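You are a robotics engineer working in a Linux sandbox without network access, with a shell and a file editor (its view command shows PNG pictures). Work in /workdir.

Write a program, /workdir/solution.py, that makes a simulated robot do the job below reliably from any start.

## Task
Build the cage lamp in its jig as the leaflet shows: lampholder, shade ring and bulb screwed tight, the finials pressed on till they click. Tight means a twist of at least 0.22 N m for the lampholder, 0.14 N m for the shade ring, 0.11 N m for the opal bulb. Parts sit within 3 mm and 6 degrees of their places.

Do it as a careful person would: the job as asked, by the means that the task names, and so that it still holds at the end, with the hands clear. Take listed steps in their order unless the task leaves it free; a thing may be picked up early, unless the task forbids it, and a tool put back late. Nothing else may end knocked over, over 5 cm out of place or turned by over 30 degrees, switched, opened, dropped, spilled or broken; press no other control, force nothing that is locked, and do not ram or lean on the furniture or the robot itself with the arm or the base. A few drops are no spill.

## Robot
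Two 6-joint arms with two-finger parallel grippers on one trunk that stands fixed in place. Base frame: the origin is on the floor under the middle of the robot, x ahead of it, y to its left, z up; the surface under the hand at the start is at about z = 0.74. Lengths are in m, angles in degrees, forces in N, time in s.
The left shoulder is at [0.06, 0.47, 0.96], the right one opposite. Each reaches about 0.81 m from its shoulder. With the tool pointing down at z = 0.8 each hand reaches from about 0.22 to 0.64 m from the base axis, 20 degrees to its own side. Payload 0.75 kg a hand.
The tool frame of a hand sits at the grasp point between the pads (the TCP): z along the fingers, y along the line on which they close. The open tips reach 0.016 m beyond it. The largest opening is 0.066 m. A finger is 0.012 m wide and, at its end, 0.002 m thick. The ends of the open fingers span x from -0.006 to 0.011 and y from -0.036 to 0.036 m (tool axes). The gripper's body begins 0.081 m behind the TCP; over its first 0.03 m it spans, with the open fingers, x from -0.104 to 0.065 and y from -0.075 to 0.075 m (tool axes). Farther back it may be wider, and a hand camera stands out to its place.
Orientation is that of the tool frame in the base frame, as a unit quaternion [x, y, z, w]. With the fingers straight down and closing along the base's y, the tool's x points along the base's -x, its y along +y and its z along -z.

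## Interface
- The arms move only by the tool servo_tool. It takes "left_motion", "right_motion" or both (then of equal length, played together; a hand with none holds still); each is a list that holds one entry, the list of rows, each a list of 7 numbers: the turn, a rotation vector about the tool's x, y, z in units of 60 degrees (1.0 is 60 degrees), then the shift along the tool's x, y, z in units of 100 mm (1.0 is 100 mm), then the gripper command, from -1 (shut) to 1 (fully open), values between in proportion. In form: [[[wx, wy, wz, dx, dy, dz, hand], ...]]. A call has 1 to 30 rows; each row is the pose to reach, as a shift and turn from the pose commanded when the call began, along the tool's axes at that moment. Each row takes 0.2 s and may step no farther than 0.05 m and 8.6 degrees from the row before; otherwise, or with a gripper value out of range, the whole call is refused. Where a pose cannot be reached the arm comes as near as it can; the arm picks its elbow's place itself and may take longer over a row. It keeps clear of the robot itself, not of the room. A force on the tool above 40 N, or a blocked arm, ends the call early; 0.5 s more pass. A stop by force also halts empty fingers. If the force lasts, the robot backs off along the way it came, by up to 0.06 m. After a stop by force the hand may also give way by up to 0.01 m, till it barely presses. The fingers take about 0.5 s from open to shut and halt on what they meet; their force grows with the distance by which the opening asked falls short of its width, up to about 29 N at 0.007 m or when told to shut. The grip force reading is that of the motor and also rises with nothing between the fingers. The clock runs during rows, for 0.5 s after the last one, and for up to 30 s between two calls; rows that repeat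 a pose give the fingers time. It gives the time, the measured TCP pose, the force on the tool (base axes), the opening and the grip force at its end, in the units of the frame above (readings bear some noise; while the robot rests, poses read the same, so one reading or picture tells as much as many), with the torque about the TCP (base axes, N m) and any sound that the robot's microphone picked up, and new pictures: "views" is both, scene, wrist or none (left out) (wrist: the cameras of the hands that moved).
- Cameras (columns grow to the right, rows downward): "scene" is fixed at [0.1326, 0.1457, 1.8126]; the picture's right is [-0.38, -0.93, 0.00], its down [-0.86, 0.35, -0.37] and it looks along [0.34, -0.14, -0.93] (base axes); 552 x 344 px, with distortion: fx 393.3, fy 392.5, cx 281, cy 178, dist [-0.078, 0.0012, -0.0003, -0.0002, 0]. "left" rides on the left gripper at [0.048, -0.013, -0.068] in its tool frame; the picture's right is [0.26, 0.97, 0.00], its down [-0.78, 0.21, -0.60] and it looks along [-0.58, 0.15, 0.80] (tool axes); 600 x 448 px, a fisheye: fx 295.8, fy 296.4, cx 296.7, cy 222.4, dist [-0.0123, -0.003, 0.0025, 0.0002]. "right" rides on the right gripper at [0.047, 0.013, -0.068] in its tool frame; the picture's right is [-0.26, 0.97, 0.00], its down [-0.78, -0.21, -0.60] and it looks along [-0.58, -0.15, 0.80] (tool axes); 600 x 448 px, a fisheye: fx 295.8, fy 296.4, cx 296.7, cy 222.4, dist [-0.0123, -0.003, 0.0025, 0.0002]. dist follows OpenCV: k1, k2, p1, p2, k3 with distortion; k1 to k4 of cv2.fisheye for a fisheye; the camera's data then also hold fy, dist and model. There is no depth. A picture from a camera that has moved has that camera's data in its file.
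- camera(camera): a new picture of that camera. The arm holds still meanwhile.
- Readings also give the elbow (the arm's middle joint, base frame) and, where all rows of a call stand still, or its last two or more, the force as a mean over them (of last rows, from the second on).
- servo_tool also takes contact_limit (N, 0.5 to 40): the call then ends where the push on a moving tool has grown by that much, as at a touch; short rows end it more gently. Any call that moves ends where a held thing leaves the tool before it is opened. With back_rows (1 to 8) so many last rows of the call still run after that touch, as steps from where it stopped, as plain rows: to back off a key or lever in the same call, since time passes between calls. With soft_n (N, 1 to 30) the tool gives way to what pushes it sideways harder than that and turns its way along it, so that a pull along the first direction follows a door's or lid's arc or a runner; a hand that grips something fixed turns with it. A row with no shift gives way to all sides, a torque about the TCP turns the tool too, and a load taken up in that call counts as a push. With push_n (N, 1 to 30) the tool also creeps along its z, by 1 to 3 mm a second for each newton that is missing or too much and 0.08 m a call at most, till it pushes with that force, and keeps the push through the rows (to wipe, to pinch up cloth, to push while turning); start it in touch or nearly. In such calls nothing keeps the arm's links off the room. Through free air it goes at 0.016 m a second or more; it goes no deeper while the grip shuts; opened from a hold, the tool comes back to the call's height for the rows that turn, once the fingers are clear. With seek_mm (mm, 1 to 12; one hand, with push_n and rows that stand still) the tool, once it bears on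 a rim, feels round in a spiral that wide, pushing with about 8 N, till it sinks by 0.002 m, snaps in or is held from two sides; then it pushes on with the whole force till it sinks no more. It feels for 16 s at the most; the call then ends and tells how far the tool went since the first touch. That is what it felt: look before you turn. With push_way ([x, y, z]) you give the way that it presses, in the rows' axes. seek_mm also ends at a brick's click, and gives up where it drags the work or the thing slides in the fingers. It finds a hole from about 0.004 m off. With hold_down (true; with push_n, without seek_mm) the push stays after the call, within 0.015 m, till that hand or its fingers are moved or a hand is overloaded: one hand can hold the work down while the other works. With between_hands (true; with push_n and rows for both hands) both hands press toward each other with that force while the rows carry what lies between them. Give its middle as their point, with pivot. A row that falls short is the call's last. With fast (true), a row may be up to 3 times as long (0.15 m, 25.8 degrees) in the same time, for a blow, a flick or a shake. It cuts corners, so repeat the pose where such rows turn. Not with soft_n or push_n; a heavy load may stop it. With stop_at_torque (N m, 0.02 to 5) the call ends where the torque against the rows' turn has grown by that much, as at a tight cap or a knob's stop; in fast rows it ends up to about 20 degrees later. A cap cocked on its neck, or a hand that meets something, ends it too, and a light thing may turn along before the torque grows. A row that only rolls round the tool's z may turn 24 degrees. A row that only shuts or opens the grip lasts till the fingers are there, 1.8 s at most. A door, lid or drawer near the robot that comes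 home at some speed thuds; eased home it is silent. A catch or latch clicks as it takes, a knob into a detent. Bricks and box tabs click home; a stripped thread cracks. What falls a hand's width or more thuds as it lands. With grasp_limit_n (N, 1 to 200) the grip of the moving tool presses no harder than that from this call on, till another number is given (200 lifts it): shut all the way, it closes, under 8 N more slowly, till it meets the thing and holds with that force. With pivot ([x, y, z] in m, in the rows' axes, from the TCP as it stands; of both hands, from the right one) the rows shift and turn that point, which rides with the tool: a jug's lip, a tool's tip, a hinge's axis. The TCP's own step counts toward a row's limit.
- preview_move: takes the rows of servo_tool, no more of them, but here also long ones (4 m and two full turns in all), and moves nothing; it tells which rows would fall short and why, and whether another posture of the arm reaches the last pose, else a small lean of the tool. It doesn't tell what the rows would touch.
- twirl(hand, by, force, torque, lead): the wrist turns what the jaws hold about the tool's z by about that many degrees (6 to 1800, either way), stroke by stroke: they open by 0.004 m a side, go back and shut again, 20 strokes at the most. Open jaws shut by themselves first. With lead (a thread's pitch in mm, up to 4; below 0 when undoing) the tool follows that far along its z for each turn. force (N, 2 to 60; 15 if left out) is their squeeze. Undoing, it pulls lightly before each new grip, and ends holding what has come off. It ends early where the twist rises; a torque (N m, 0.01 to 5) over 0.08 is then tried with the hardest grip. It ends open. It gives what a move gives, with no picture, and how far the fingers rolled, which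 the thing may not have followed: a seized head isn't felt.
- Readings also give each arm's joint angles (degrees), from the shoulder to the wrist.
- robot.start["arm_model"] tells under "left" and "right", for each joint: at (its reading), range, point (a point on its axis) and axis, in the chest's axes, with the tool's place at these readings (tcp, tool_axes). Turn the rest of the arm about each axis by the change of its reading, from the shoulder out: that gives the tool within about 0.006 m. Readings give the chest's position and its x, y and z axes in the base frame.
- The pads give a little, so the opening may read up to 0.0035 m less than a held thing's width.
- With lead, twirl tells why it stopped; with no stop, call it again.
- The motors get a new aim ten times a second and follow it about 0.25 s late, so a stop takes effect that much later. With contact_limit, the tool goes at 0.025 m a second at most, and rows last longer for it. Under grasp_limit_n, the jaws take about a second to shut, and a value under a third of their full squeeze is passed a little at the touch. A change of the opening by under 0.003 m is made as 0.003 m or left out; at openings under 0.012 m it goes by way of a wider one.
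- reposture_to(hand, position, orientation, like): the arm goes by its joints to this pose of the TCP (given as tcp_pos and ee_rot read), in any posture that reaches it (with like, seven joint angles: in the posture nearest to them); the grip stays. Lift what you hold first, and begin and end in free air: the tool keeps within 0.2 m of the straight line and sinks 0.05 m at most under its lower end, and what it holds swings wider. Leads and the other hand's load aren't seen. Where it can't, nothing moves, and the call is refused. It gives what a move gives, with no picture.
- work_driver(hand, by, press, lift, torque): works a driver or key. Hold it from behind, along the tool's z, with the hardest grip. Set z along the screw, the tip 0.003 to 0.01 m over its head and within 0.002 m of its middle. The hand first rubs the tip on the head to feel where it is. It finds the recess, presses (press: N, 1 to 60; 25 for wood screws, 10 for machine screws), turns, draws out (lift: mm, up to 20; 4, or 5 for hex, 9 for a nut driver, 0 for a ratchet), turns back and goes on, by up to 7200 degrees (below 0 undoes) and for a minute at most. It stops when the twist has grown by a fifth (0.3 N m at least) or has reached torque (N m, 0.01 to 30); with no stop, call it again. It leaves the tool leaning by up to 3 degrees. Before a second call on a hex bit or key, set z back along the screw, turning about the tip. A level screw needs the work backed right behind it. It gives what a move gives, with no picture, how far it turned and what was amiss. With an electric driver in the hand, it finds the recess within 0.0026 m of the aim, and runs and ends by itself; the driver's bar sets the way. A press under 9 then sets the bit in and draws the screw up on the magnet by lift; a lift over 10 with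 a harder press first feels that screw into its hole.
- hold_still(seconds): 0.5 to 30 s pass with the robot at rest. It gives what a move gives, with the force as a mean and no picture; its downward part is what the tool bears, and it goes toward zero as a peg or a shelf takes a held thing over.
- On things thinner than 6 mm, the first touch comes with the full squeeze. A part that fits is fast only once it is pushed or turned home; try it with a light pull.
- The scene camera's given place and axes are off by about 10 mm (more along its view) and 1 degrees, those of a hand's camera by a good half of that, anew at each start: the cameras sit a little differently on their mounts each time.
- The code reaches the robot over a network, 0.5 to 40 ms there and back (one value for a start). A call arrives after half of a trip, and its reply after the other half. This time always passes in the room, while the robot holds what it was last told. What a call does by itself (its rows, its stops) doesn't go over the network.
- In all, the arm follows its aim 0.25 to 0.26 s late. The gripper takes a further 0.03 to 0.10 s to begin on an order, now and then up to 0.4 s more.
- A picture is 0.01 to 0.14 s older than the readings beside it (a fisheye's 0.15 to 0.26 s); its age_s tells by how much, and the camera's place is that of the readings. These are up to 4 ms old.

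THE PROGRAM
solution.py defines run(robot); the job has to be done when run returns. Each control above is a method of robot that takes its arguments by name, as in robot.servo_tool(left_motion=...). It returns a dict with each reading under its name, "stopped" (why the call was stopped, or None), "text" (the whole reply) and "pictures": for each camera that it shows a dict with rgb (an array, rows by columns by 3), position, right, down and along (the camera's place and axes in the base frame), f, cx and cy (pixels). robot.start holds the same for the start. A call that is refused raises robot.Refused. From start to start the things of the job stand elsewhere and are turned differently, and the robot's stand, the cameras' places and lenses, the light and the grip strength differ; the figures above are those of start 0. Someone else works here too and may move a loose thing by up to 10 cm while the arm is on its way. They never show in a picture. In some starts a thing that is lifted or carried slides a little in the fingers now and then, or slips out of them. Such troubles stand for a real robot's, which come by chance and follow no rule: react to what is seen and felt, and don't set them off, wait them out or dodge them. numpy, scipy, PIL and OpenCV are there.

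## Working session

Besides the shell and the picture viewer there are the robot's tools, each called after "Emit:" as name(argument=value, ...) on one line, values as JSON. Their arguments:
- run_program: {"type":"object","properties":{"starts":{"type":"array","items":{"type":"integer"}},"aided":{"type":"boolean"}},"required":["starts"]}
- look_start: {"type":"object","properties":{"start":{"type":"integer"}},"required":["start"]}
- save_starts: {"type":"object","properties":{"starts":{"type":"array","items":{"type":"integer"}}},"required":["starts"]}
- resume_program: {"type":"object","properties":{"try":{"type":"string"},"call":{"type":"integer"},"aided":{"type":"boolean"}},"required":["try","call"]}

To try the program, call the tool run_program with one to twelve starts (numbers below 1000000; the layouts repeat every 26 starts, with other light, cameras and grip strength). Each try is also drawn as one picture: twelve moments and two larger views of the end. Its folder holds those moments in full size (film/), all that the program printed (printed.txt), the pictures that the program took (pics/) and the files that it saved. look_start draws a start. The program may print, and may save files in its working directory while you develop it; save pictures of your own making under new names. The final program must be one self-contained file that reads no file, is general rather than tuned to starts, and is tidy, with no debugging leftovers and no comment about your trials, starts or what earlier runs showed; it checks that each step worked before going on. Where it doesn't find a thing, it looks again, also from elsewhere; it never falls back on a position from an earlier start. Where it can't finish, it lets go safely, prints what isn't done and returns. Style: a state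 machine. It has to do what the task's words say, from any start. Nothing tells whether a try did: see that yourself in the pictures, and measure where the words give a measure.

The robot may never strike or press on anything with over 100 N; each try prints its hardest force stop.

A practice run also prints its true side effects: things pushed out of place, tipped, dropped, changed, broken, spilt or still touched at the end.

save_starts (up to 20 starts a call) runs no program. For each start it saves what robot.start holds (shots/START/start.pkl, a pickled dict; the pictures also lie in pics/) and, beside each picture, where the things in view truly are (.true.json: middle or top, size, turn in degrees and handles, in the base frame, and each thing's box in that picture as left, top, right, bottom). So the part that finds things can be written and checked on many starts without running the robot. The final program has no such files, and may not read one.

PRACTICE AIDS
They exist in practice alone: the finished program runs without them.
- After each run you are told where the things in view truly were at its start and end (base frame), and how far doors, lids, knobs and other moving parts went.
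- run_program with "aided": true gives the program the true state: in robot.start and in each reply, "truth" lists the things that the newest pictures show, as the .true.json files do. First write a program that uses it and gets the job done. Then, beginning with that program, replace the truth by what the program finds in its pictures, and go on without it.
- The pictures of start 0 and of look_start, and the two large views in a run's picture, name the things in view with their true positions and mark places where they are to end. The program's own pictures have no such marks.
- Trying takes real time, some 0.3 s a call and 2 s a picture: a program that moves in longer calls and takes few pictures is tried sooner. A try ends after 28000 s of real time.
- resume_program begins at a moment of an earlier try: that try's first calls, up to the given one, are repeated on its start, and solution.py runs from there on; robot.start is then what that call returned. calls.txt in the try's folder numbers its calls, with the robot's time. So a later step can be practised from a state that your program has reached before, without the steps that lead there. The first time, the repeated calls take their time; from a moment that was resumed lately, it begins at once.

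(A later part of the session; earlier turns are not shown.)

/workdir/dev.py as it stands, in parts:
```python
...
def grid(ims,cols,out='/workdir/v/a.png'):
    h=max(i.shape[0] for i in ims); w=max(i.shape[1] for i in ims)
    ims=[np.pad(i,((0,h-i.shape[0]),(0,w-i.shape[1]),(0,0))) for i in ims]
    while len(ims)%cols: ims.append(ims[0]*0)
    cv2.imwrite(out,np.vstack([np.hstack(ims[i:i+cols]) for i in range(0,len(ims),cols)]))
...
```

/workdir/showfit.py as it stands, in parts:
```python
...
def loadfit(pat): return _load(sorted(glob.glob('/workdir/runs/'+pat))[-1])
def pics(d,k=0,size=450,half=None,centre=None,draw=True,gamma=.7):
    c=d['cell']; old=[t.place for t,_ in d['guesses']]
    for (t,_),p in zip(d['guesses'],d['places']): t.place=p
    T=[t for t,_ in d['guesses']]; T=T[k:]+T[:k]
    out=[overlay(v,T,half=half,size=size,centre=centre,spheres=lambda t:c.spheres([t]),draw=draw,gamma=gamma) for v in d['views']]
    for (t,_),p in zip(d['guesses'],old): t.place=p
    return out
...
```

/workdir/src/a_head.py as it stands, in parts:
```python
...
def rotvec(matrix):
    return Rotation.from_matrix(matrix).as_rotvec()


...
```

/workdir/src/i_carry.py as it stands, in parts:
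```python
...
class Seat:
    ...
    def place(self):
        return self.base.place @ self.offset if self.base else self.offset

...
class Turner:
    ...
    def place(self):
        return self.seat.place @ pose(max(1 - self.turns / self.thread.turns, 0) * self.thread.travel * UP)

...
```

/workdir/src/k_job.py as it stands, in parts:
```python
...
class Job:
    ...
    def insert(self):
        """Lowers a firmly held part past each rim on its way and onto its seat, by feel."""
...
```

Emit:
run_program(starts=[0,14,17,15])

```text
start 0: the program ran to its end; ended at 878 s after 385 calls; force stops 0; side effects: none; picture: runs/017_start0/film.png
truly, at the start (base frame, m): cord grip middle [0.575, -0.245, 0.793], turned -90.0 degrees; lamp collar middle [0.352, -0.149, 0.748], turned -90.0 degrees; slotted hub middle [0.595, -0.029, 0.76], turned -97.0 degrees; brass sleeve middle [0.465, -0.171, 0.765], turned 20.0 degrees; cage rib middle [0.523, 0.365, 0.847], turned 0.0 degrees; cage rib middle [0.523, 0.315, 0.847], turned 0.0 degrees; cage rib middle [0.523, 0.265, 0.847], turned 0.0 degrees; cage rib middle [0.523, 0.215, 0.847], turned 0.0 degrees; cage rib middle [0.523, 0.165, 0.847], turned 0.0 degrees; cage rib middle [0.523, 0.115, 0.847], turned 0.0 degrees; cage hoop middle [0.436, -0.397, 0.754], turned -88.0 degrees; lampholder middle [0.574, -0.31, 0.792], turned -89.0 degrees; shade ring middle [0.574, -0.382, 0.77], turned -95.0 degrees; opal bulb middle [0.284, -0.355, 0.762], turned 76.0 degrees; brass finial middle [0.34, 0.111, 0.748], turned 136.0 degrees; brass finial middle [0.465, 0.426, 0.748], turned 118.0 degrees
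truly, at the end (base frame, m): cord grip middle [0.47, -0.05, 0.801], turned 30.0 degrees; slotted hub middle [0.47, -0.05, 0.818], turned -88.0 degrees; brass sleeve middle [0.465, -0.171, 0.765], turned 20.0 degrees; cage rib middle [0.528, -0.013, 0.906], turned 33.0 degrees; cage rib middle [0.468, 0.02, 0.906], turned 92.0 degrees; cage rib middle [0.411, -0.088, 0.905], turned -148.0 degrees; cage rib middle [0.408, -0.018, 0.905], turned 152.0 degrees; cage rib middle [0.473, -0.12, 0.905], turned -88.0 degrees; cage rib middle [0.533, -0.082, 0.905], turned -28.0 degrees; cage hoop middle [0.473, -0.059, 1.004], turned 40.0 degrees; lampholder middle [0.574, -0.31, 0.792], turned -89.0 degrees; shade ring middle [0.574, -0.382, 0.77], turned -95.0 degrees; opal bulb middle [0.284, -0.355, 0.762], turned 76.0 degrees; brass finial middle [0.283, -0.069, 0.748], turned -150.0 degrees; brass finial middle [0.465, 0.426, 0.748], turned 118.0 degrees; brass finial middle [0.377, 0.376, 0.748], turned -61.0 degrees
probe: the rib did not go in
probe: the right arm cannot reach a pose
bring: the right arm cannot reach a pose
fetch: the right arm did not get to its goal
fetch: the right arm did not get to its goal
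fetch: the right arm did not get to its goal
probe: the right arm cannot reach a pose
bring: the right arm stopped in row 12 (right hand): the arm was blocked (hand on something outside); the commanded pose is now the measured one
choose: no way was found to carry the finial
Not fitted: 6 x finial
ended at call 385 time 878 fitted 14

start 14: the program ran to its end; ended at 969 s after 423 calls; force stops 2, the hardest at 46 N; side effects: none; picture: runs/017_start14/film.png
truly, at the start (base frame, m): cord grip middle [0.575, -0.195, 0.793], turned -90.0 degrees; lamp collar middle [0.301, -0.078, 0.748], turned -172.0 degrees; slotted hub middle [0.419, -0.158, 0.76], turned 145.0 degrees; brass sleeve middle [0.288, -0.159, 0.765], turned -65.0 degrees; cage rib middle [0.523, 0.415, 0.847], turned 0.0 degrees; cage rib middle [0.523, 0.365, 0.847], turned 0.0 degrees; cage rib middle [0.523, 0.315, 0.847], turned 0.0 degrees; cage rib middle [0.523, 0.265, 0.847], turned 0.0 degrees; cage rib middle [0.523, 0.215, 0.847], turned 0.0 degrees; cage rib middle [0.523, 0.165, 0.847], turned 0.0 degrees; cage hoop middle [0.394, -0.35, 0.754], turned -91.0 degrees; lampholder middle [0.586, -0.251, 0.792], turned -89.0 degrees; shade ring middle [0.575, -0.325, 0.77], turned -90.0 degrees; opal bulb middle [0.574, -0.473, 0.762], turned -22.0 degrees; brass finial middle [0.399, 0.238, 0.748], turned -12.0 degrees; brass finial middle [0.369, 0.326, 0.748], turned 150.0 degrees
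truly, at the end (base frame, m): cord grip middle [0.47, 0.0, 0.801], turned -90.0 degrees; slotted hub middle [0.47, 0.0, 0.818], turned -150.0 degrees; brass sleeve middle [0.288, -0.159, 0.765], turned -65.0 degrees; cage rib middle [0.531, 0.035, 0.905], turned 30.0 degrees; cage rib middle [0.47, 0.069, 0.906], turned 90.0 degrees; cage rib middle [0.409, 0.035, 0.905], turned 150.0 degrees; cage rib middle [0.409, -0.035, 0.905], turned -150.0 degrees; cage rib middle [0.47, -0.07, 0.905], turned -90.0 degrees; cage rib middle [0.531, -0.035, 0.905], turned -30.0 degrees; cage hoop middle [0.471, 0.001, 0.996], turned 30.0 degrees; lampholder middle [0.586, -0.251, 0.792], turned -89.0 degrees; shade ring middle [0.575, -0.325, 0.77], turned -90.0 degrees; opal bulb middle [0.574, -0.473, 0.762], turned -22.0 degrees; brass finial middle [0.539, -0.04, 1.007], turned -106.0 degrees; brass finial middle [0.631, 0.089, 0.748], turned -130.0 degrees
insert: the cord grip did not go all the way down
insert: the cord grip did not go all the way down
insert: the cord grip did not go all the way down
bring: the right arm stopped in row 9 (right hand): the force on the tool passed its limit at 40 N (the readings are from after the stop); the commanded pose is now the measured one
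insert: the cord grip did not go all the way down
probe: the rib did not go in
probe: the right arm did not get to its goal
bring: the right arm did not get to its goal
bring: the right arm lost the finial
choose: no way was found to carry the finial
choose: no way was found to carry the finial
choose: no way was found to carry the finial
choose: no way was found to carry the finial
choose: no way was found to carry the finial
Not fitted: 6 x finial
ended at call 423 time 970 fitted 14

start 17: the program ran to its end; ended at 746 s after 329 calls; force stops 0; side effects: cl tip4 is still touched; picture: runs/017_start17/film.png
truly, at the start (base frame, m): cord grip middle [0.575, -0.145, 0.793], turned -90.0 degrees; lamp collar middle [0.388, 0.022, 0.748], turned -163.0 degrees; slotted hub middle [0.488, -0.096, 0.76], turned -87.0 degrees; brass sleeve middle [0.295, -0.141, 0.765], turned -110.0 degrees; cage rib middle [0.523, 0.465, 0.847], turned 0.0 degrees; cage rib middle [0.523, 0.415, 0.847], turned 0.0 degrees; cage rib middle [0.523, 0.365, 0.847], turned 0.0 degrees; cage rib middle [0.523, 0.315, 0.847], turned 0.0 degrees; cage rib middle [0.523, 0.265, 0.847], turned 0.0 degrees; cage rib middle [0.523, 0.215, 0.847], turned 0.0 degrees; cage hoop middle [0.401, -0.332, 0.754], turned -92.0 degrees; lampholder middle [0.573, -0.198, 0.792], turned -91.0 degrees; shade ring middle [0.575, -0.275, 0.77], turned -90.0 degrees; opal bulb middle [0.627, -0.431, 0.762], turned 48.0 degrees; brass finial middle [0.337, 0.344, 0.748], turned 9.0 degrees; brass finial middle [0.338, 0.183, 0.748], turned 178.0 degrees
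truly, at the end (base frame, m): cord grip middle [0.47, 0.05, 0.801], turned -31.0 degrees; slotted hub middle [0.47, 0.05, 0.818], turned -31.0 degrees; brass sleeve middle [0.295, -0.141, 0.765], turned -110.0 degrees; cage rib middle [0.531, 0.083, 0.906], turned 29.0 degrees; cage rib middle [0.472, 0.12, 0.905], turned 89.0 degrees; cage rib middle [0.41, 0.087, 0.905], turned 149.0 degrees; cage rib middle [0.468, -0.02, 0.905], turned -91.0 degrees; cage rib middle [0.53, 0.014, 0.905], turned -31.0 degrees; cage rib middle [0.409, 0.016, 0.905], turned -151.0 degrees; cage hoop middle [0.471, 0.051, 0.996], turned -151.0 degrees; lampholder middle [0.573, -0.198, 0.792], turned -91.0 degrees; shade ring middle [0.575, -0.275, 0.77], turned -90.0 degrees; opal bulb middle [0.627, -0.431, 0.762], turned 48.0 degrees; brass finial middle [0.337, 0.344, 0.748], turned 9.0 degrees; brass finial middle [0.338, 0.183, 0.748], turned 178.0 degrees; brass finial middle [0.375, 0.091, 0.748], turned 88.0 degrees
probe: the rib did not go in
probe: the rib did not go in
probe: the left arm cannot reach a pose
bring: the left arm cannot reach a pose
bring: no path was found for the left arm
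bring: no path was found for the left arm
bring: no path was found for the left arm
bring: no path was found for the left arm
bring: no path was found for the left arm
bring: no path was found for the left arm
bring: no path was found for the left arm
bring: no path was found for the left arm
bring: no path was found for the left arm
Not fitted: 6 x finial
ended at call 329 time 746 fitted 14

start 15: the program ran to its end; ended at 1062 s after 506 calls; force stops 1, the hardest at 40 N; side effects: none; picture: runs/017_start15/film.png
truly, at the start (base frame, m): cord grip middle [0.625, -0.345, 0.793], turned -90.0 degrees; lamp collar middle [0.345, 0.032, 0.748], turned -175.0 degrees; slotted hub middle [0.492, -0.312, 0.76], turned 93.0 degrees; brass sleeve middle [0.434, -0.145, 0.765], turned -27.0 degrees; cage rib middle [0.573, 0.265, 0.847], turned 0.0 degrees; cage rib middle [0.573, 0.215, 0.847], turned 0.0 degrees; cage rib middle [0.573, 0.165, 0.847], turned 0.0 degrees; cage rib middle [0.573, 0.115, 0.847], turned 0.0 degrees; cage rib middle [0.573, 0.065, 0.847], turned 0.0 degrees; cage rib middle [0.573, 0.015, 0.847], turned 0.0 degrees; cage hoop middle [0.455, -0.5, 0.754], turned -90.0 degrees; lampholder middle [0.624, -0.399, 0.792], turned -88.0 degrees; shade ring middle [0.627, -0.482, 0.77], turned -88.0 degrees; opal bulb middle [0.516, -0.663, 0.762], turned -2.0 degrees; brass finial middle [0.474, 0.04, 0.748], turned 10.0 degrees; brass finial middle [0.756, 0.276, 0.748], turned 71.0 degrees
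truly, at the end (base frame, m): cord grip middle [0.52, -0.15, 0.801], turned -30.0 degrees; slotted hub middle [0.52, -0.15, 0.818], turned 87.0 degrees; brass sleeve middle [0.434, -0.145, 0.765], turned -27.0 degrees; cage rib middle [0.583, -0.119, 0.905], turned 27.0 degrees; cage rib middle [0.461, -0.112, 0.905], turned 147.0 degrees; cage rib middle [0.516, -0.22, 0.905], turned -93.0 degrees; cage rib middle [0.524, -0.08, 0.905], turned 87.0 degrees; cage rib middle [0.579, -0.189, 0.905], turned -33.0 degrees; cage rib middle [0.457, -0.182, 0.905], turned -153.0 degrees; cage hoop middle [0.455, -0.5, 0.754], turned -90.0 degrees; lampholder middle [0.624, -0.399, 0.792], turned -88.0 degrees; shade ring middle [0.627, -0.482, 0.77], turned -88.0 degrees; opal bulb middle [0.516, -0.663, 0.762], turned -2.0 degrees; brass finial middle [0.474, 0.04, 0.748], turned 10.0 degrees; brass finial middle [0.756, 0.276, 0.748], turned 71.0 degrees; brass finial middle [0.427, 0.008, 0.748], turned 62.0 degrees
fetch: the collar is not where it was
probe: the rib did not go in
probe: the rib did not go in
probe: the right arm lost the rib
search_table: no rib was found
search_table: the right arm fell short of a pose
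search_table: the right arm fell short of a pose
fetch: the rib is not where it was
search_table: the right arm fell short of a pose
search_table: the right arm fell short of a pose
search_table: the right arm fell short of a pose
Not fitted: 1 x rib, 1 x hoop, 6 x finial
ended at call 506 time 1062 fitted 12
```

```bash
cd /workdir; for n in 0; do awk '/^CHOOSE/{c=NR} /PLAN hoop/{p=1} p' runs/017_start$n/log.txt | cut -c1-260 | head -150; done
```

```text
  PLAN hoop right cost 0.6 lean 12>11
FETCH hoop (call 291, 643s, cpu 75) wall 04:50:33
  294 648.6s servo r17  hold[1.4 -0.3 -49.7][-0.1 0.2 0.3] w27.0 F[-6 -3 -1] T[0.17 -0.18 -0.01]  
  295 camera right
  FIT 0295_62_hoop 1 hoop 0.71/169 d[0.9 -0.2 0.1][-0.3 0.1 -0.2] drift [0.2 -0.0 0.1]
GRASP hoop (call 294, 649s, cpu 75) wall 04:50:41
  296 651.4s servo r10  hold[-0.1 -0.0 0.2][-0.2 0.1 0.2] w27.0 F[0 0 -2] T[0.00 0.07 -0.05]  
  297 652.3s servo r1 grasp_limit_n=200  hold[-1.1 -0.8 0.2][-0.2 -0.1 0.3] w9.8 F[2 -0 0] T[0.08 0.09 -0.03]  
  298 654.5s servo r8  seat[-29.6 -348.2 -206.4][0.3 -0.2 -119.1] w9.8 F[2 1 -3] T[0.11 0.03 -0.12]  
BRING hoop (call 298, 654s, cpu 75) wall 04:50:49
  299 659.4s servo l22   w65.9 F[-0 -0 1] T[0.12 0.21 0.02]  
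  300 665.5s servo r19  seat[18.1 -183.8 36.3][-3.1 2.6 -56.3] w9.8 F[-11 -8 -8] T[0.22 -0.16 -0.01]  
  301 669.6s servo r18  seat[-0.7 0.2 23.8][-0.1 0.3 0.1] w9.8 F[-8 -9 -7] T[0.27 -0.14 -0.04]  
ALIGN hoop (call 301, 670s, cpu 77) wall 04:51:16
  302 camera right
  303 675.0s servo l23   w65.9 F[0 1 -1] T[0.03 0.04 -0.08]  
  304 camera left
  FIT 0304_63_hoop 2 hoop 0.80/230 d[-0.1 2.5 -3.2][-0.3 3.4 0.6] | rib 0.84/235 d[0.1 0.0 -0.2][-0.2 -0.3 -1.4] | rib 0.80/205 d[-0.4 0.1 -0.3][-0.1 -0.2 -1.0] | rib 0.86/186 d[-0.1 0.1 -0.1][0.2 0.4 -2.4] | rib 0.78/264 d[0.0 0.3 -0.2][-0.2 0.3 -0.7] | rib 0
PROBE hoop (call 303, 675s, cpu 77) wall 04:51:39
  305 678.7s servo r13  seat[0.1 0.6 17.1][0.1 0.1 0.1] w9.8 F[-2 -3 -3] T[0.16 -0.16 -0.05]  
  306 camera left
  307 camera right
  308 681.1s servo r9  seat[-1.7 1.4 17.2][0.8 -0.5 0.2] w9.8 F[-6 -8 -2] T[0.19 -0.25 -0.04]  
  309 camera left
  310 camera right
  311 camera left
  312 camera right
  FIT 0312_64_hoop 2 hoop 0.75/247 d[1.7 -0.5 -0.5][-0.9 0.3 -0.3] | rib 0.79/256 d[-0.4 -0.4 -0.2][0.1 -0.8 -0.9] | rib 0.74/201 d[-0.7 -0.3 -0.6][-0.2 -0.8 -1.2] | rib 0.83/233 d[0.3 0.2 -0.4][-0.2 -0.8 0.5] | rib 0.73/272 d[-0.4 0.5 -0.4][0.2 -0.8 -0.9] | r
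  313 684.6s servo r12  seat[1.0 -0.2 5.2][-0.2 0.3 0.0] w9.8 F[4 5 -0] T[-0.15 0.38 0.06]  
  314 camera left
  315 camera right
  316 686.8s servo r8  seat[0.4 1.4 0.8][0.4 -0.4 0.1] w9.8 F[8 9 8] T[-0.25 0.20 -0.03]  
  317 camera left
  318 camera right
  319 688.1s servo r4  seat[-2.2 1.9 -0.5][0.6 -0.1 0.1] w9.8 F[2 2 2] T[0.01 0.16 -0.01]  
  320 camera left
  321 camera right
  322 camera left
  323 camera right
  FIT 0323_65_hoop 2 hoop 0.66/251 d[-0.1 -0.8 2.4][-0.8 -1.2 0.1] | rib 0.82/207 d[-0.1 -0.1 0.1][-0.9 -0.3 0.6] | rib 0.74/204 d[-0.1 0.0 0.1][-0.6 -0.5 0.9] | rib 0.71/210 d[-0.3 0.1 -0.4][-0.6 -0.4 -0.1] | rib 0.70/260 d[-0.4 -0.1 -0.1][-0.9 -0.4 0.6] | ri
RELEASE hoop (call 319, 688s, cpu 79) wall 04:52:45
  324 689.8s servo r1 grasp_limit_n=200  hold[0.5 1.3 1.9][2.5 -2.1 -0.1] w26.7 F[-3 -3 -1] T[0.27 -0.10 -0.05]  
  325 691.7s servo r7  hold[1.4 3.7 -47.7][2.5 -2.2 -0.0] w26.7 F[8 11 4] T[-0.20 0.17 0.03]  
VERIFY hoop (call 325, 692s, cpu 79) wall 04:52:51
  326 camera left
  327 camera right
  FIT 0327_66_hoop 2 hoop 0.52/337 d[1.6 -1.2 -1.1][0.2 0.4 -1.3] | jig 0.60/49 | cord grip 0.00/0 hub 0.58/78 d[-0.3 -0.0 0.0][0.1 -0.6 0.0] drift [-1.9 0.6 0.0 -0.5 0.8 -3.2]
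  FIT 0327_67_hoop 2 hoop 0.19/317 d[1.6 0.0 -1.6][0.2 0.9 0.0] | jig 0.56/52 | cord grip 0.00/0 hub 0.45/77 d[-0.2 0.4 0.0][-0.6 -0.3 0.3] drift [1.0 0.6 -2.1 -0.6 1.7 0.0]
CHOOSE hoop (call 325, 692s, cpu 79) wall 04:52:54
  PLAN finial right cost 1.1 lean 30>28
FETCH finial (call 325, 692s, cpu 82) wall 04:52:57
  328 703.1s servo l23   w65.9 F[0 -0 -1] T[0.06 -0.12 0.02]  
  329 708.1s servo r21  hold[-0.0 -1.1 -49.3][0.1 0.2 0.1] w32.6 F[1 2 -2] T[0.01 -0.03 0.02]  
  330 camera right
  FIT 0330_68_finial 1 finial 0.85/61 d[-0.4 0.2 0.0][0.0 0.0 0.0] drift [-0.1 0.0 0.0]
GRASP finial (call 329, 708s, cpu 85) wall 04:53:17
  331 711.3s servo r13  hold[1.5 1.2 0.8][0.0 0.3 -0.1] w32.6 F[-1 -2 -2] T[0.19 -0.17 0.04]  
  332 712.6s servo r4  hold[-3.0 0.7 -2.3][-0.2 -0.4 0.1] w32.6 F[-2 -4 -1] T[0.21 -0.13 0.03]  
  333 714.1s servo r4  hold[1.6 -0.1 0.8][0.1 0.2 -0.2] w32.6 F[0 2 -2] T[-0.17 0.01 0.02]  
  334 715.1s servo r1 grasp_limit_n=200  hold[0.7 0.2 0.7][-0.0 0.2 -0.1] w13.9 F[-2 -4 1] T[0.18 -0.17 0.02]  
  335 717.0s servo r7  seat[-201.3 195.5 -231.1][1.0 0.2 16.2] w13.9 F[2 4 -2] T[0.04 -0.09 0.00]  
BRING finial (call 335, 717s, cpu 85) wall 04:53:30
  336 720.9s servo r16  seat[-28.0 153.4 164.9][31.8 -25.4 1.9] w13.9 F[1 1 -5] T[0.21 -0.15 0.03]  
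  337 724.6s servo r16  seat[-1.1 0.3 19.8][-0.2 0.2 0.4] w13.9 F[-2 -2 -5] T[-0.02 -0.15 -0.02]  
ALIGN finial (call 337, 725s, cpu 85) wall 04:53:44
  338 camera right
  339 729.9s servo l23   w65.9 F[7 -6 3] T[0.13 0.14 -0.13]  
  340 camera left
  FIT 0340_69_finial 2 finial 0.81/94 d[-0.6 1.0 -0.3][-0.5 1.2 -0.0] | rib 0.18/209 d[-0.0 -0.2 0.3][-1.2 0.8 -1.0] | jig 0.00/0 | cord grip 0.00/0 hub 0.19/34 d[0.0 -0.0 -0.0][-0.0 0.0 -0.0] drift [-0.3 -0.2 -0.9 -0.3 -1.0 1.5]
PROBE finial (call 339, 730s, cpu 86) wall 04:53:57
  341 732.5s servo r9  seat[0.8 -0.2 2.2][0.1 -0.2 -0.1] w13.9 F[13 10 5] T[-0.22 0.21 -0.01]  
  342 camera left
  343 734.3s servo r6  seat[-0.6 0.2 -2.7][0.1 0.0 0.2] w13.9 F[6 4 1] T[0.01 -0.02 -0.02]  
  344 camera left
  345 camera left
  346 camera right
  FIT 0346_70_finial 2 finial 0.88/70 d[0.3 0.4 0.1][-0.3 0.6 -0.0] | rib 0.22/189 d[-0.2 -0.2 0.2][1.1 -0.1 -0.1] | jig 0.00/0 | cord grip 0.00/0 hub 0.08/61 d[0.0 -0.0 -0.0][0.0 0.1 0.0] drift [-1.1 -2.0 0.9 -0.4 -0.3 -0.1]
  347 738.4s servo r16  seat[-6.0 0.8 16.8][-0.7 0.1 0.6] w13.9 F[16 13 6] T[-0.23 0.16 -0.02]  
  348 camera left
  349 742.0s servo r15  seat[-0.5 -0.9 10.6][-0.6 -0.6 0.8] w13.9 F[-10 -7 -8] T[0.21 -0.17 0.00]  
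  350 camera left
  351 camera left
  352 camera right
  FIT 0352_71_finial 2 finial 0.87/78 d[-0.2 -0.6 -0.6][-0.0 0.3 -0.0] | rib 0.25/103 d[0.1 0.0 0.1][0.4 -0.5 -1.3] | jig 0.00/0 | cord grip 0.00/0 hub 0.20/78 d[-0.1 -0.1 0.1][0.0 -0.1 -0.1] drift [-0.7 -0.7 -0.3 -0.0 -0.1 0.8]
  SETBACK the right arm cannot reach a pose
RECOVER finial (call 349, 742s, cpu 86) wall 04:54:32
BRING finial (call 349, 742s, cpu 86) wall 04:54:32
  SETBACK the right arm cannot reach a pose
RECOVER finial (call 349, 742s, cpu 86) wall 04:54:32
REPLAN finial (call 349, 742s, cpu 86) wall 04:54:32
BRING finial (call 349, 742s, cpu 88) wall 04:54:34
  353 752.3s servo l23   w65.9 F[-3 -2 -2] T[0.01 -0.14 0.02]  
  354 757.3s servo r21  seat[3.6 125.9 224.9][4.6 5.6 -40.5] w13.9 F[2 1 3] T[-0.18 0.04 0.11]  
  355 761.8s servo r20  seat[1.7 0.6 11.7][0.1 -0.4 -0.1] w13.8 F[3 3 -3] T[-0.13 0.18 0.24]  
SET_DOWN finial (call 355, 762s, cpu 92) wall 04:55:08
  356 763.8s servo r7  seat[2.2 1.9 -0.4][0.5 -0.4 -0.3] w13.8 F[-3 -3 -1] T[0.11 -0.17 -0.16]  
  357 764.7s servo r1 grasp_limit_n=200  hold[-0.1 -0.0 -0.1][0.1 0.1 -0.3] w31.8 F[-1 -2 -0] T[0.02 0.01 -0.11]  
  358 766.8s servo r8  hold[-1.9 -2.1 -51.7][0.7 0.3 -0.8] w31.8 F[4 4 -0] T[-0.13 0.20 0.24]  
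TIDY finial (call 358, 767s, cpu 92) wall 04:55:15
CHOOSE finial (call 358, 767s, cpu 92) wall 04:55:15
  PLAN finial right cost 2.4 lean 44>39
FETCH finial (call 358, 767s, cpu 95) wall 04:55:20
  359 772.4s servo r9  hold[10.4 -11.2 -63.3][1.7 0.1 1.1] w31.8 F[3 -2 -2] T[-0.06 0.18 0.27]   the right wrist leant on something, up to 9 N
  360 773.2s repos r  hold[14.4 -12.6 -65.6][1.8 0.5 1.5] w31.8 F[0 -2 -2] T[0.03 0.19 0.07]  the right wrist leant on something, up to 8 N
  SETBACK the right arm did not get to its goal
RECOVER finial (call 360, 773s, cpu 95) wall 04:55:36
CHOOSE finial (call 360, 773s, cpu 95) wall 04:55:36
  PLAN finial right cost 2.4 lean 44>39
FETCH finial (call 360, 773s, cpu 98) wall 04:55:40
  361 778.1s servo r4  hold[12.2 -12.2 -63.7][1.9 0.1 1.2] w31.8 F[7 1 -3] T[-0.03 0.17 0.23]   the right wrist leant on something, up to 7 N
  362 778.9s repos r  hold[14.6 -14.5 -66.4][2.2 0.1 1.3] w31.8 F[0 -0 -2] T[-0.08 -0.12 0.04]  the right wrist leant on something, up to 7 N
  SETBACK the right arm did not get to its goal
RECOVER finial (call 362, 779s, cpu 98) wall 04:55:54
CHOOSE finial (call 362, 779s, cpu 98) wall 04:55:54
  PLAN finial right cost 2.4 lean 44>39
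FETCH finial (call 362, 779s, cpu 102) wall 04:55:58
  363 783.7s servo r4  hold[13.2 -11.9 -64.0][1.8 0.1 1.7] w31.8 F[0 -2 -2] T[0.08 -0.07 -0.18]   the right wrist leant on something, up to 6 N
  364 784.5s repos r  hold[15.0 -14.1 -66.3][2.3 0.0 1.9] w31.8 F[-1 -1 -2] T[-0.02 -0.07 -0.03]  the right wrist leant on something, up to 6 N
  SETBACK the right arm did not get to its goal
RECOVER finial (call 364, 784s, cpu 102) wall 04:56:12
CHOOSE finial (call 364, 784s, cpu 102) wall 04:56:12
  PLAN finial right cost 2.4 lean 44>39
FETCH finial (call 364, 784s, cpu 105) wall 04:56:15
  365 791.2s servo r15  hold[-0.9 0.1 -49.9][0.0 0.3 -0.2] w31.8 F[-2 -2 -2] T[0.05 -0.09 -0.17]  
  366 camera right
  FIT 0366_72_finial 1 finial 0.73/66 d[-0.5 0.3 0.0][0.0 0.0 0.0] drift [-0.1 0.1 0.7]
GRASP finial (call 365, 791s, cpu 105) wall 04:56:34
  367 793.8s servo r10  hold[-0.3 -0.9 -1.3][0.4 0.3 -0.1] w31.8 F[1 0 -2] T[-0.05 -0.11 0.06]  
  368 794.7s servo r1 grasp_limit_n=200  hold[-1.2 -0.6 -1.4][0.1 -0.0 -0.2] w13.9 F[-2 -2 0] T[-0.01 -0.16 -0.23]  
  369 796.9s servo r8  seat[-295.4 120.4 -289.2][0.0 -1.0 84.0] w13.9 F[-1 -1 -1] T[0.01 0.08 -0.02]  
BRING finial (call 369, 797s, cpu 105) wall 04:56:45
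  370 801.6s servo r19  seat[-220.1 50.9 8.2][-7.3 -4.5 41.6] w13.9 F[0 1 -6] T[0.22 -0.07 -0.10]  
  371 805.7s servo r18  seat[-1.6 -4.6 33.5][-2.3 -2.3 1.0] w13.9 F[2 1 -0] T[-0.18 0.12 -0.02]  
ALIGN finial (call 371, 806s, cpu 106) wall 04:56:59
  372 camera right
  373 810.8s servo l22   w65.9 F[-2 2 -3] T[-0.15 -0.18 0.05]  
  374 camera left
  375 camera left
  FIT 0375_73_finial 3 finial 0.88/94 d[-2.3 -0.3 0.8][0.1 0.3 -0.0] | rib 0.08/302 d[-0.0 -0.3 0.2][-0.3 1.6 3.5] | jig 0.00/0 | cord grip 0.00/0 hub 0.22/193 d[0.3 -0.8 -0.2][0.0 0.1 -0.6] drift [-0.2 -0.1 -0.6 0.5 -0.3 -0.2 0.6 -0.0 0.1]
PROBE finial (call 373, 811s, cpu 106) wall 04:57:13
  SETBACK the right arm cannot reach a pose
RECOVER finial (call 373, 811s, cpu 106) wall 04:57:13
REPLAN finial (call 373, 811s, cpu 106) wall 04:57:13
BRING finial (call 373, 811s, cpu 107) wall 04:57:13
  376 819.2s servo l22   w65.9 F[3 0 3] T[0.13 0.22 0.02]  
  377 827.7s servo r16  seat[30.5 33.6 349.6][10.3 4.8 -23.2] w13.9 F[1 1 3] T[0.05 -0.17 -0.17]  
  378 830.5s servo r16  seat[-7.9 48.3 129.4][9.1 -4.1 0.5] w13.9 F[1 1 -6] T[0.00 -0.14 -0.13] stopped in row 12 (right hand): the arm was blocked (hand on something outside); the commanded pose is now the measured one  the right wrist leant on something, up 
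  379 831.3s repos r  seat[-8.7 49.5 132.8][9.4 -4.6 0.9] w13.9 F[2 3 -1] T[0.01 0.16 0.06]  hardest press of base, trunk or arm so far: 43 N stops so far: 1
  SETBACK the right arm stopped in row 12 (right hand): the arm was blocked (hand on something outside); the commanded pose is now the measured one
RECOVER finial (call 379, 831s, cpu 114) wall 04:57:54
```

View /workdir/runs/017_start0/film.png

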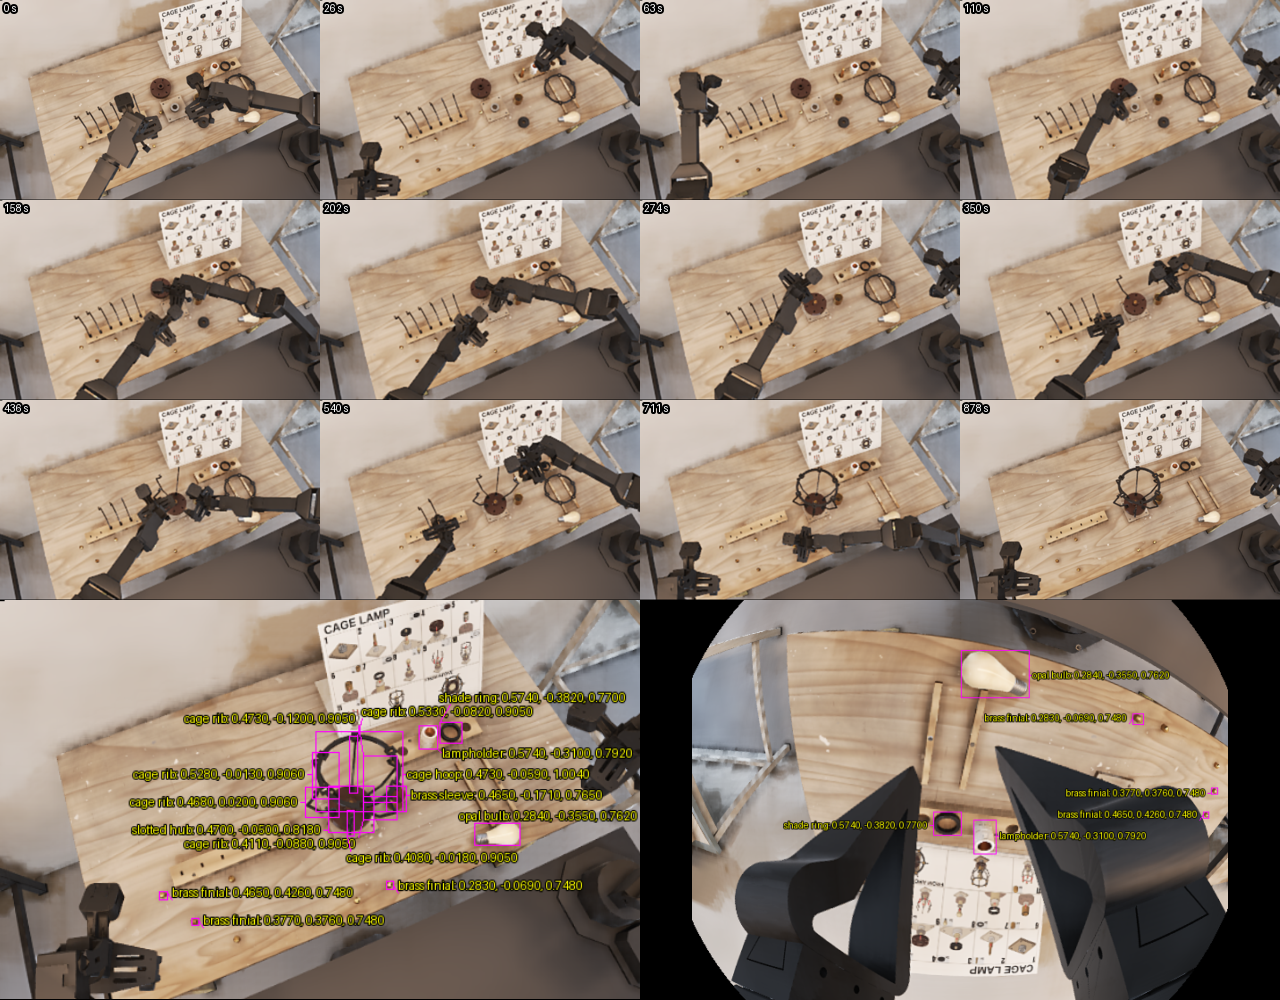

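```bash
cd /workdir; cat showfit.py; export OMP_NUM_THREADS=1; python showfit.py 'runs/017_start0/fit/0327_66*' 'runs/017_start0/fit/0340_69*' 'runs/017_start0/fit/0346_70*'; ls v/*.png | head
```

```text
from dev import *
exec(compile(open('/workdir/exp/rec.py').read().split('class _Robot')[0],'rec','exec'))
def loadfit(pat): return _load(sorted(glob.glob('/workdir/runs/'+pat))[-1])
def pics(d,k=0,size=450,half=None,centre=None,draw=True,gamma=.7):
    c=d['cell']; old=[t.place for t,_ in d['guesses']]
    for (t,_),p in zip(d['guesses'],d['places']): t.place=p
    T=[t for t,_ in d['guesses']]; T=T[k:]+T[:k]
    out=[overlay(v,T,half=half,size=size,centre=centre,spheres=lambda t:c.spheres([t]),draw=draw,gamma=gamma) for v in d['views']]
    for (t,_),p in zip(d['guesses'],old): t.place=p
    return out
if __name__=='__main__':
    ims=[]
    for p in sys.argv[1:]: ims+=pics(loadfit(p))
    grid(ims,min(len(ims),4 if len(ims)>6 else 3 if len(ims)>4 else len(ims)))
v/a.png
v/b.png
v/left.png
v/right.png
v/scene.pngTraceback (most recent call last):
  File "/workdir/showfit.py", line 13, in <module>
    for p in sys.argv[1:]: ims+=pics(loadfit(p))
                                     ~~~~~~~^^^
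  File "/workdir/showfit.py", line 3, in loadfit
    def loadfit(pat): return _load(sorted(glob.glob('/workdir/runs/'+pat))[-1])
                                   ~~~~~~~~~~~~~~~~~~~~~~~~~~~~~~~~~~~~~~~^^^^
IndexError: list index out of range
```

```bash
cd /workdir; export OMP_NUM_THREADS=1; sed -n '/^def overlay/,/^def [a-z]/p;/^def grid/,/^def [a-z]/p' dev.py; python showfit.py '017_start0/fit/0323_65*' '017_start0/fit/0327_66*' '017_start0/fit/0340_69*'
```

```text
def grid(ims,cols,out='/workdir/v/a.png'):
    h=max(i.shape[0] for i in ims); w=max(i.shape[1] for i in ims)
    ims=[np.pad(i,((0,h-i.shape[0]),(0,w-i.shape[1]),(0,0))) for i in ims]
    while len(ims)%cols: ims.append(ims[0]*0)
    cv2.imwrite(out,np.vstack([np.hstack(ims[i:i+cols]) for i in range(0,len(ims),cols)]))
def boxc(lo,hi): return np.array([[x,y,z] for x in (lo[0],hi[0]) for y in (lo[1],hi[1]) for z in (lo[2],hi[2])])
def overlay(v,things,half=None,size=600,centre=None,gamma=0.7,spheres=NONE,draw=True,robot=False):
    c=v.project(apply(things[0].place,things[0].shape.middle) if centre is None else np.array(centre))
    if half is None: half=1.15*things[0].shape.radius*v.focal[0]/norm(v.eye-apply(things[0].place,things[0].shape.middle))+6
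    k=size/2/half; M=np.array([[-k,0,size/2+k*c[0]],[0,-k,size/2+k*c[1]]])
    im=cv2.warpAffine(v.rgb,M,(size,size),flags=cv2.INTER_CUBIC)
    im=np.ascontiguousarray((255*(np.clip(im,0,255)/255)**gamma).astype(np.uint8)[...,::-1])
    if draw:
      for t in things:
        tr=Trace(v,t,t.place,spheres(t) if callable(spheres) else spheres,4,600); a=tr.agreement(np.zeros(len(tr.points)),1.2).max(1,initial=0)/np.where(tr.outline,1,.5)
        for p,o,g in zip(tr.pixels@M[:,:2].T+M[:,2],tr.outline,a):
            cv2.circle(im,(int(p[0]*8),int(p[1]*8)),10,((0,255,0) if g>0.4 else (0,0,255)) if o else (255,200,0),-1,cv2.LINE_AA,3)
    if robot:
        for s in v.robot:
            d=norm(s[:3]-v.eye)
            if d<s[3]*1.2 or (s[:3]-v.eye)@v.camera[:3,2]<0.2*d: continue
            p=M@np.r_[v.project(s[:3]),1]; cv2.circle(im,(int(p[0]),int(p[1])),int(k*v.focal[0]*np.arcsin(s[3]/d)),(255,0,255),1,cv2.LINE_AA)
    return im
import json
class Fake:
    pass
def survey(run,cal=True):Traceback (most recent call last):
  File "/workdir/showfit.py", line 13, in <module>
    for p in sys.argv[1:]: ims+=pics(loadfit(p))
                                ~~~~^^^^^^^^^^^^
  File "/workdir/showfit.py", line 8, in pics
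    out=[overlay(v,T,half=half,size=size,centre=centre,spheres=lambda t:c.spheres([t]),draw=draw,gamma=gamma) for v in d['views']]
         ~~~~~~~^^^^^^^^^^^^^^^^^^^^^^^^^^^^^^^^^^^^^^^^^^^^^^^^^^^^^^^^^^^^^^^^^^^^^^^^^^^^^^^^^^^^^^^^^^^^^
  File "/workdir/dev.py", line 53, in overlay
    tr=Trace(v,t,t.place,spheres(t) if callable(spheres) else spheres,4,600); a=tr.agreement(np.zeros(len(tr.points)),1.2).max(1,initial=0)/np.where(tr.outline,1,.5)
                         ~~~~~~~^^^
  File "/workdir/showfit.py", line 8, in <lambda>
    out=[overlay(v,T,half=half,size=size,centre=centre,spheres=lambda t:c.spheres([t]),draw=draw,gamma=gamma) for v in d['views']]
                                                                        ~~~~~~~~~^^^^^
  File "/workdir/src/j_cell.py", line 52, in spheres
    return np.vstack([BODY] + [thing.spheres() for thing in self.things if thing not in without])
                               ~~~~~~~~~~~~~^^
  File "/workdir/src/g_parts.py", line 90, in spheres
    beads = apply(self.place if place is None else place, self.shape.beads)
                                                          ^^^^^^^^^^
  File "/workdir/src/g_parts.py", line 79, in shape
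    return shape_of(self.name)
  File "/workdir/src/g_parts.py", line 63, in shape_of
    return SHAPES[name]()
           ~~~~~~^^^^^^
KeyError: 'xshade ring'
```

```bash
cd /workdir; export OMP_NUM_THREADS=1; sed -i "s/^def loadfit/for _n in ('lampholder', 'sleeve', 'shade ring', 'bulb'): SHAPES['x' + _n] = SHAPES[_n]\ndef loadfit/" showfit.py; python showfit.py '017_start0/fit/0323_65*' '017_start0/fit/0327_66*' '017_start0/fit/0340_69*'
```

```text
(no output)
```

View /workdir/v/a.png

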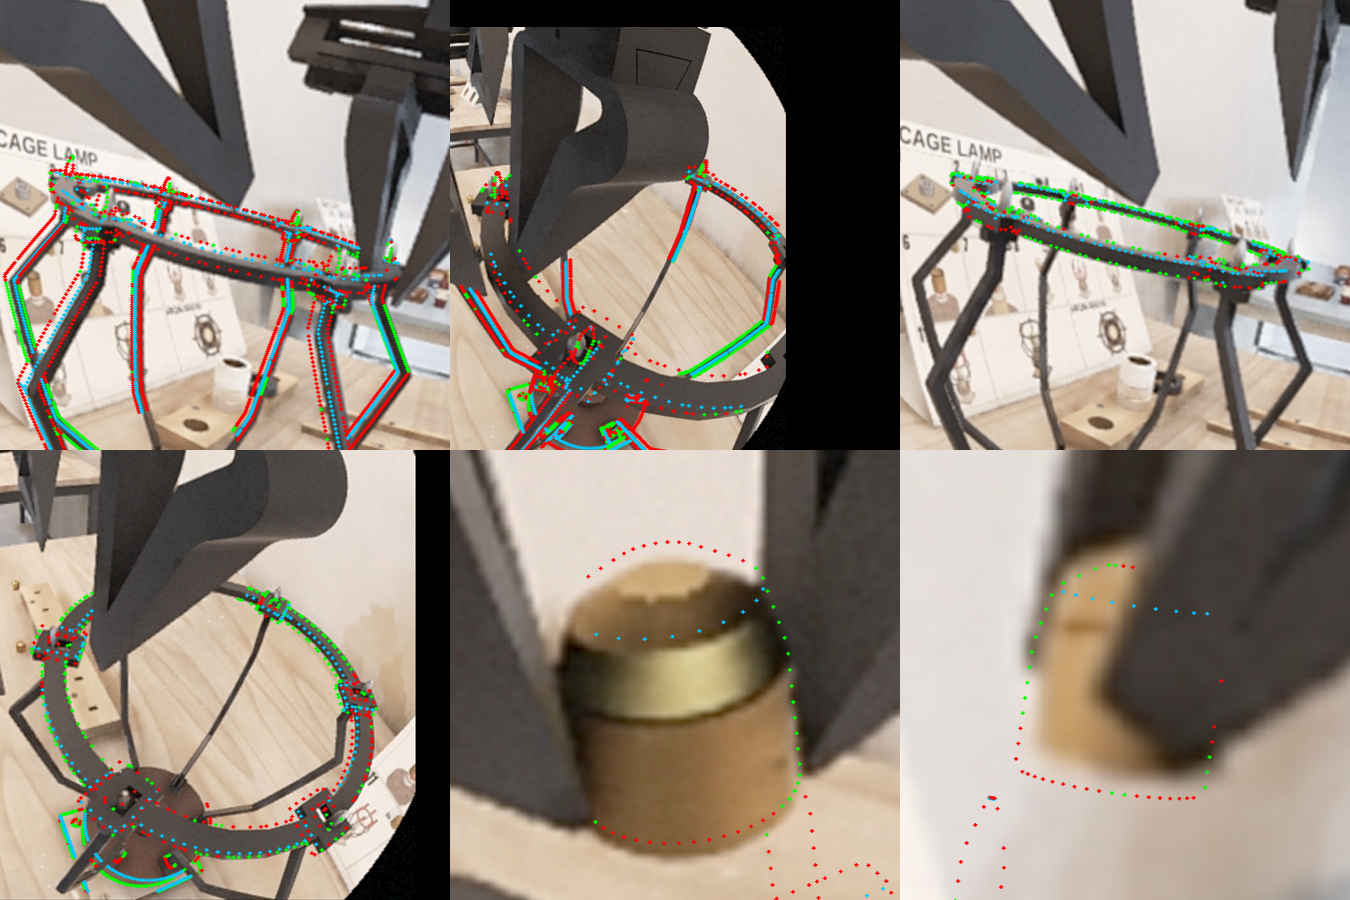

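```bash
cd /workdir; export OMP_NUM_THREADS=1; cat > /tmp/a.py <<'E'
import sys; sys.path.insert(0,'/workdir')
from showfit import *
ims=[]
for p in sys.argv[1:]:
    d=loadfit(p); ims+=pics(d,half=200,size=600)
grid(ims,2)
E
python /tmp/a.py '017_start0/fit/0340_69*' '017_start0/fit/0346_70*'; grep -n "328 \|^  329 " runs/017_start0/log.txt | cut -c1-400; grep -n "^ *32[89]" runs/017_start0/calls.txt | cut -c1-300; ls runs/017_start0 runs/017_start0/film
```

```text
514:  328 703.1s servo l23   w65.9 F[0 -0 -1] T[0.06 -0.12 0.02]  
515:  329 708.1s servo r21  hold[-0.0 -1.1 -49.3][0.1 0.2 0.1] w32.6 F[1 2 -2] T[0.01 -0.03 0.02]  
328:328 703.1 s servo_tool
329:329 708.1 s servo_tool
runs/017_start0:
calls.txt
ck
film
film.png
fit
learn.pkl
log.txt
pics
printed.txt
solution.py
survey36.pkl

runs/017_start0/film:
00_0s.png
01_26s.png
02_63s.png
03_110s.png
04_158s.png
05_202s.png
06_274s.png
07_350s.png
08_436s.png
09_540s.png
10_711s.png
11_878s.png
```

View /workdir/v/a.png

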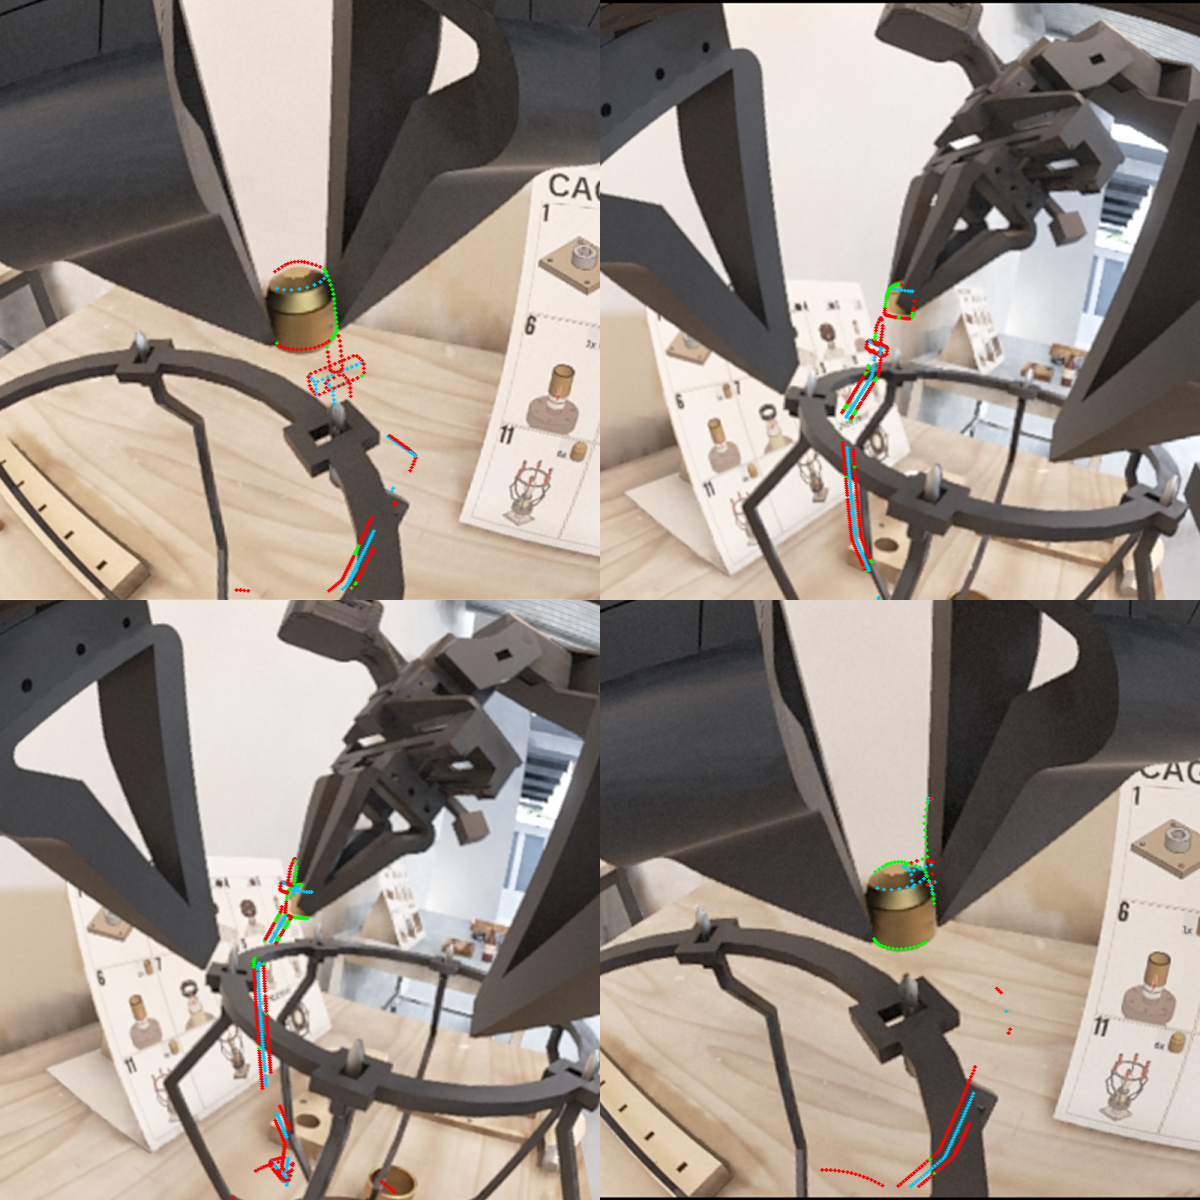

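```bash
cd /workdir; export OMP_NUM_THREADS=1; cat > /tmp/a.py <<'E'
import sys; sys.path.insert(0,'/workdir')
from showfit import *
for p in sys.argv[1:]:
    d=loadfit(p); c=d['cell']; print(p)
    for t in c.fitted: print('  ',t.name,np.round(t.place[:3,3]*1e3,1),np.round(np.degrees(rotvec(t.place[:3,:3])),1))
E
python /tmp/a.py '017_start0/fit/0304_63*' '017_start0/fit/0327_66*' '017_start0/fit/0340_69*'
```

```text
017_start0/fit/0304_63*
   jig [470.6 -44.4 740. ] [0.  0.  0.6]
   rib [505.7 -64.3 824.5] [  0.3   1.6 -29.4]
   rib [470.9 -84.8 824.5] [  0.6   1.3 -89.4]
   rib [436.  -24.2 824.5] [ -1.6   0.9 150.7]
   rib [436.  -64.7 824.5] [   1.2    0.6 -150.4]
   rib [470.5  -4.6 824.7] [-0.5  1.3 90.9]
   rib [505.8 -23.7 824.6] [-0.4  1.1 30.8]
   cord grip [470.8 -44.4 752.4] [0.  0.  0.6]
   hub [470.8 -44.4 798.4] [0.  0.  0.6]
   collar [470.8 -44.4 782.4] [0.  0.  0.6]
   lampholder [470.8 -44.4 838.4] [0.  0.  0.6]
   sleeve [470.8 -44.4 824.4] [0.  0.  0.6]
   shade ring [470.8 -44.4 874.4] [0.  0.  0.6]
   bulb [470.8 -44.4 868.4] [0.  0.  0.6]
017_start0/fit/0327_66*
   jig [470.6 -44.4 740. ] [0.  0.  0.6]
   rib [507.4 -64.9 827.1] [ -0.2   0.1 -31.2]
   rib [471.7 -84.9 826.7] [  1.1  -0.4 -90.9]
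   rib [437.8 -23.7 826.6] [ -2.6   1.5 148.7]
   rib [437.  -63.9 826.8] [   2.    -0.9 -151.5]
   rib [473.1  -3.8 827. ] [-2.   0.4 87.7]
   rib [507.8 -24.7 827.6] [-0.9  0.5 28.8]
   cord grip [472.7 -44.4 755.1] [ 0.  -0.   0.6]
   hub [472.7 -44.4 801.3] [ 0.  -0.   0.6]
   collar [472.7 -44.4 785.2] [ 0.  -0.   0.6]
   lampholder [472.7 -44.4 841.4] [ 0.  -0.   0.6]
   sleeve [472.7 -44.4 827.4] [ 0.  -0.   0.6]
   shade ring [472.7 -44.4 877.6] [ 0.  -0.   0.6]
   bulb [472.7 -44.4 871.6] [ 0.  -0.   0.6]
017_start0/fit/0340_69*
   jig [470.6 -44.4 740. ] [0.  0.  0.6]
   rib [514.4 -64.9 837.3] [ -0.2   0.1 -31.2]
   rib [478.2 -84.9 836.9] [  1.1  -0.4 -90.9]
   rib [443.9 -23.7 836.9] [ -2.6   1.5 148.7]
   rib [443.1 -63.9 837. ] [   2.    -0.9 -151.5]
   rib [479.6  -3.7 837.2] [-2.   0.4 87.7]
   rib [514.8 -24.7 837.8] [-0.9  0.5 28.8]
   cord grip [479.3 -44.4 764.4] [ 0.  -0.   0.6]
   hub [479.3 -44.4 811.2] [ 0.  -0.   0.6]
   hoop [ 476.2  -45.8 1002.3] [  1.1  -0.7 147.2]
   collar [479.3 -44.4 794.9] [ 0.  -0.   0.6]
   lampholder [479.3 -44.4 851.8] [ 0.  -0.   0.6]
   sleeve [479.3 -44.4 837.6] [ 0.  -0.   0.6]
   shade ring [479.3 -44.4 888.4] [ 0.  -0.   0.6]
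   bulb [479.3 -44.4 882.3] [ 0.  -0.   0.6]
```

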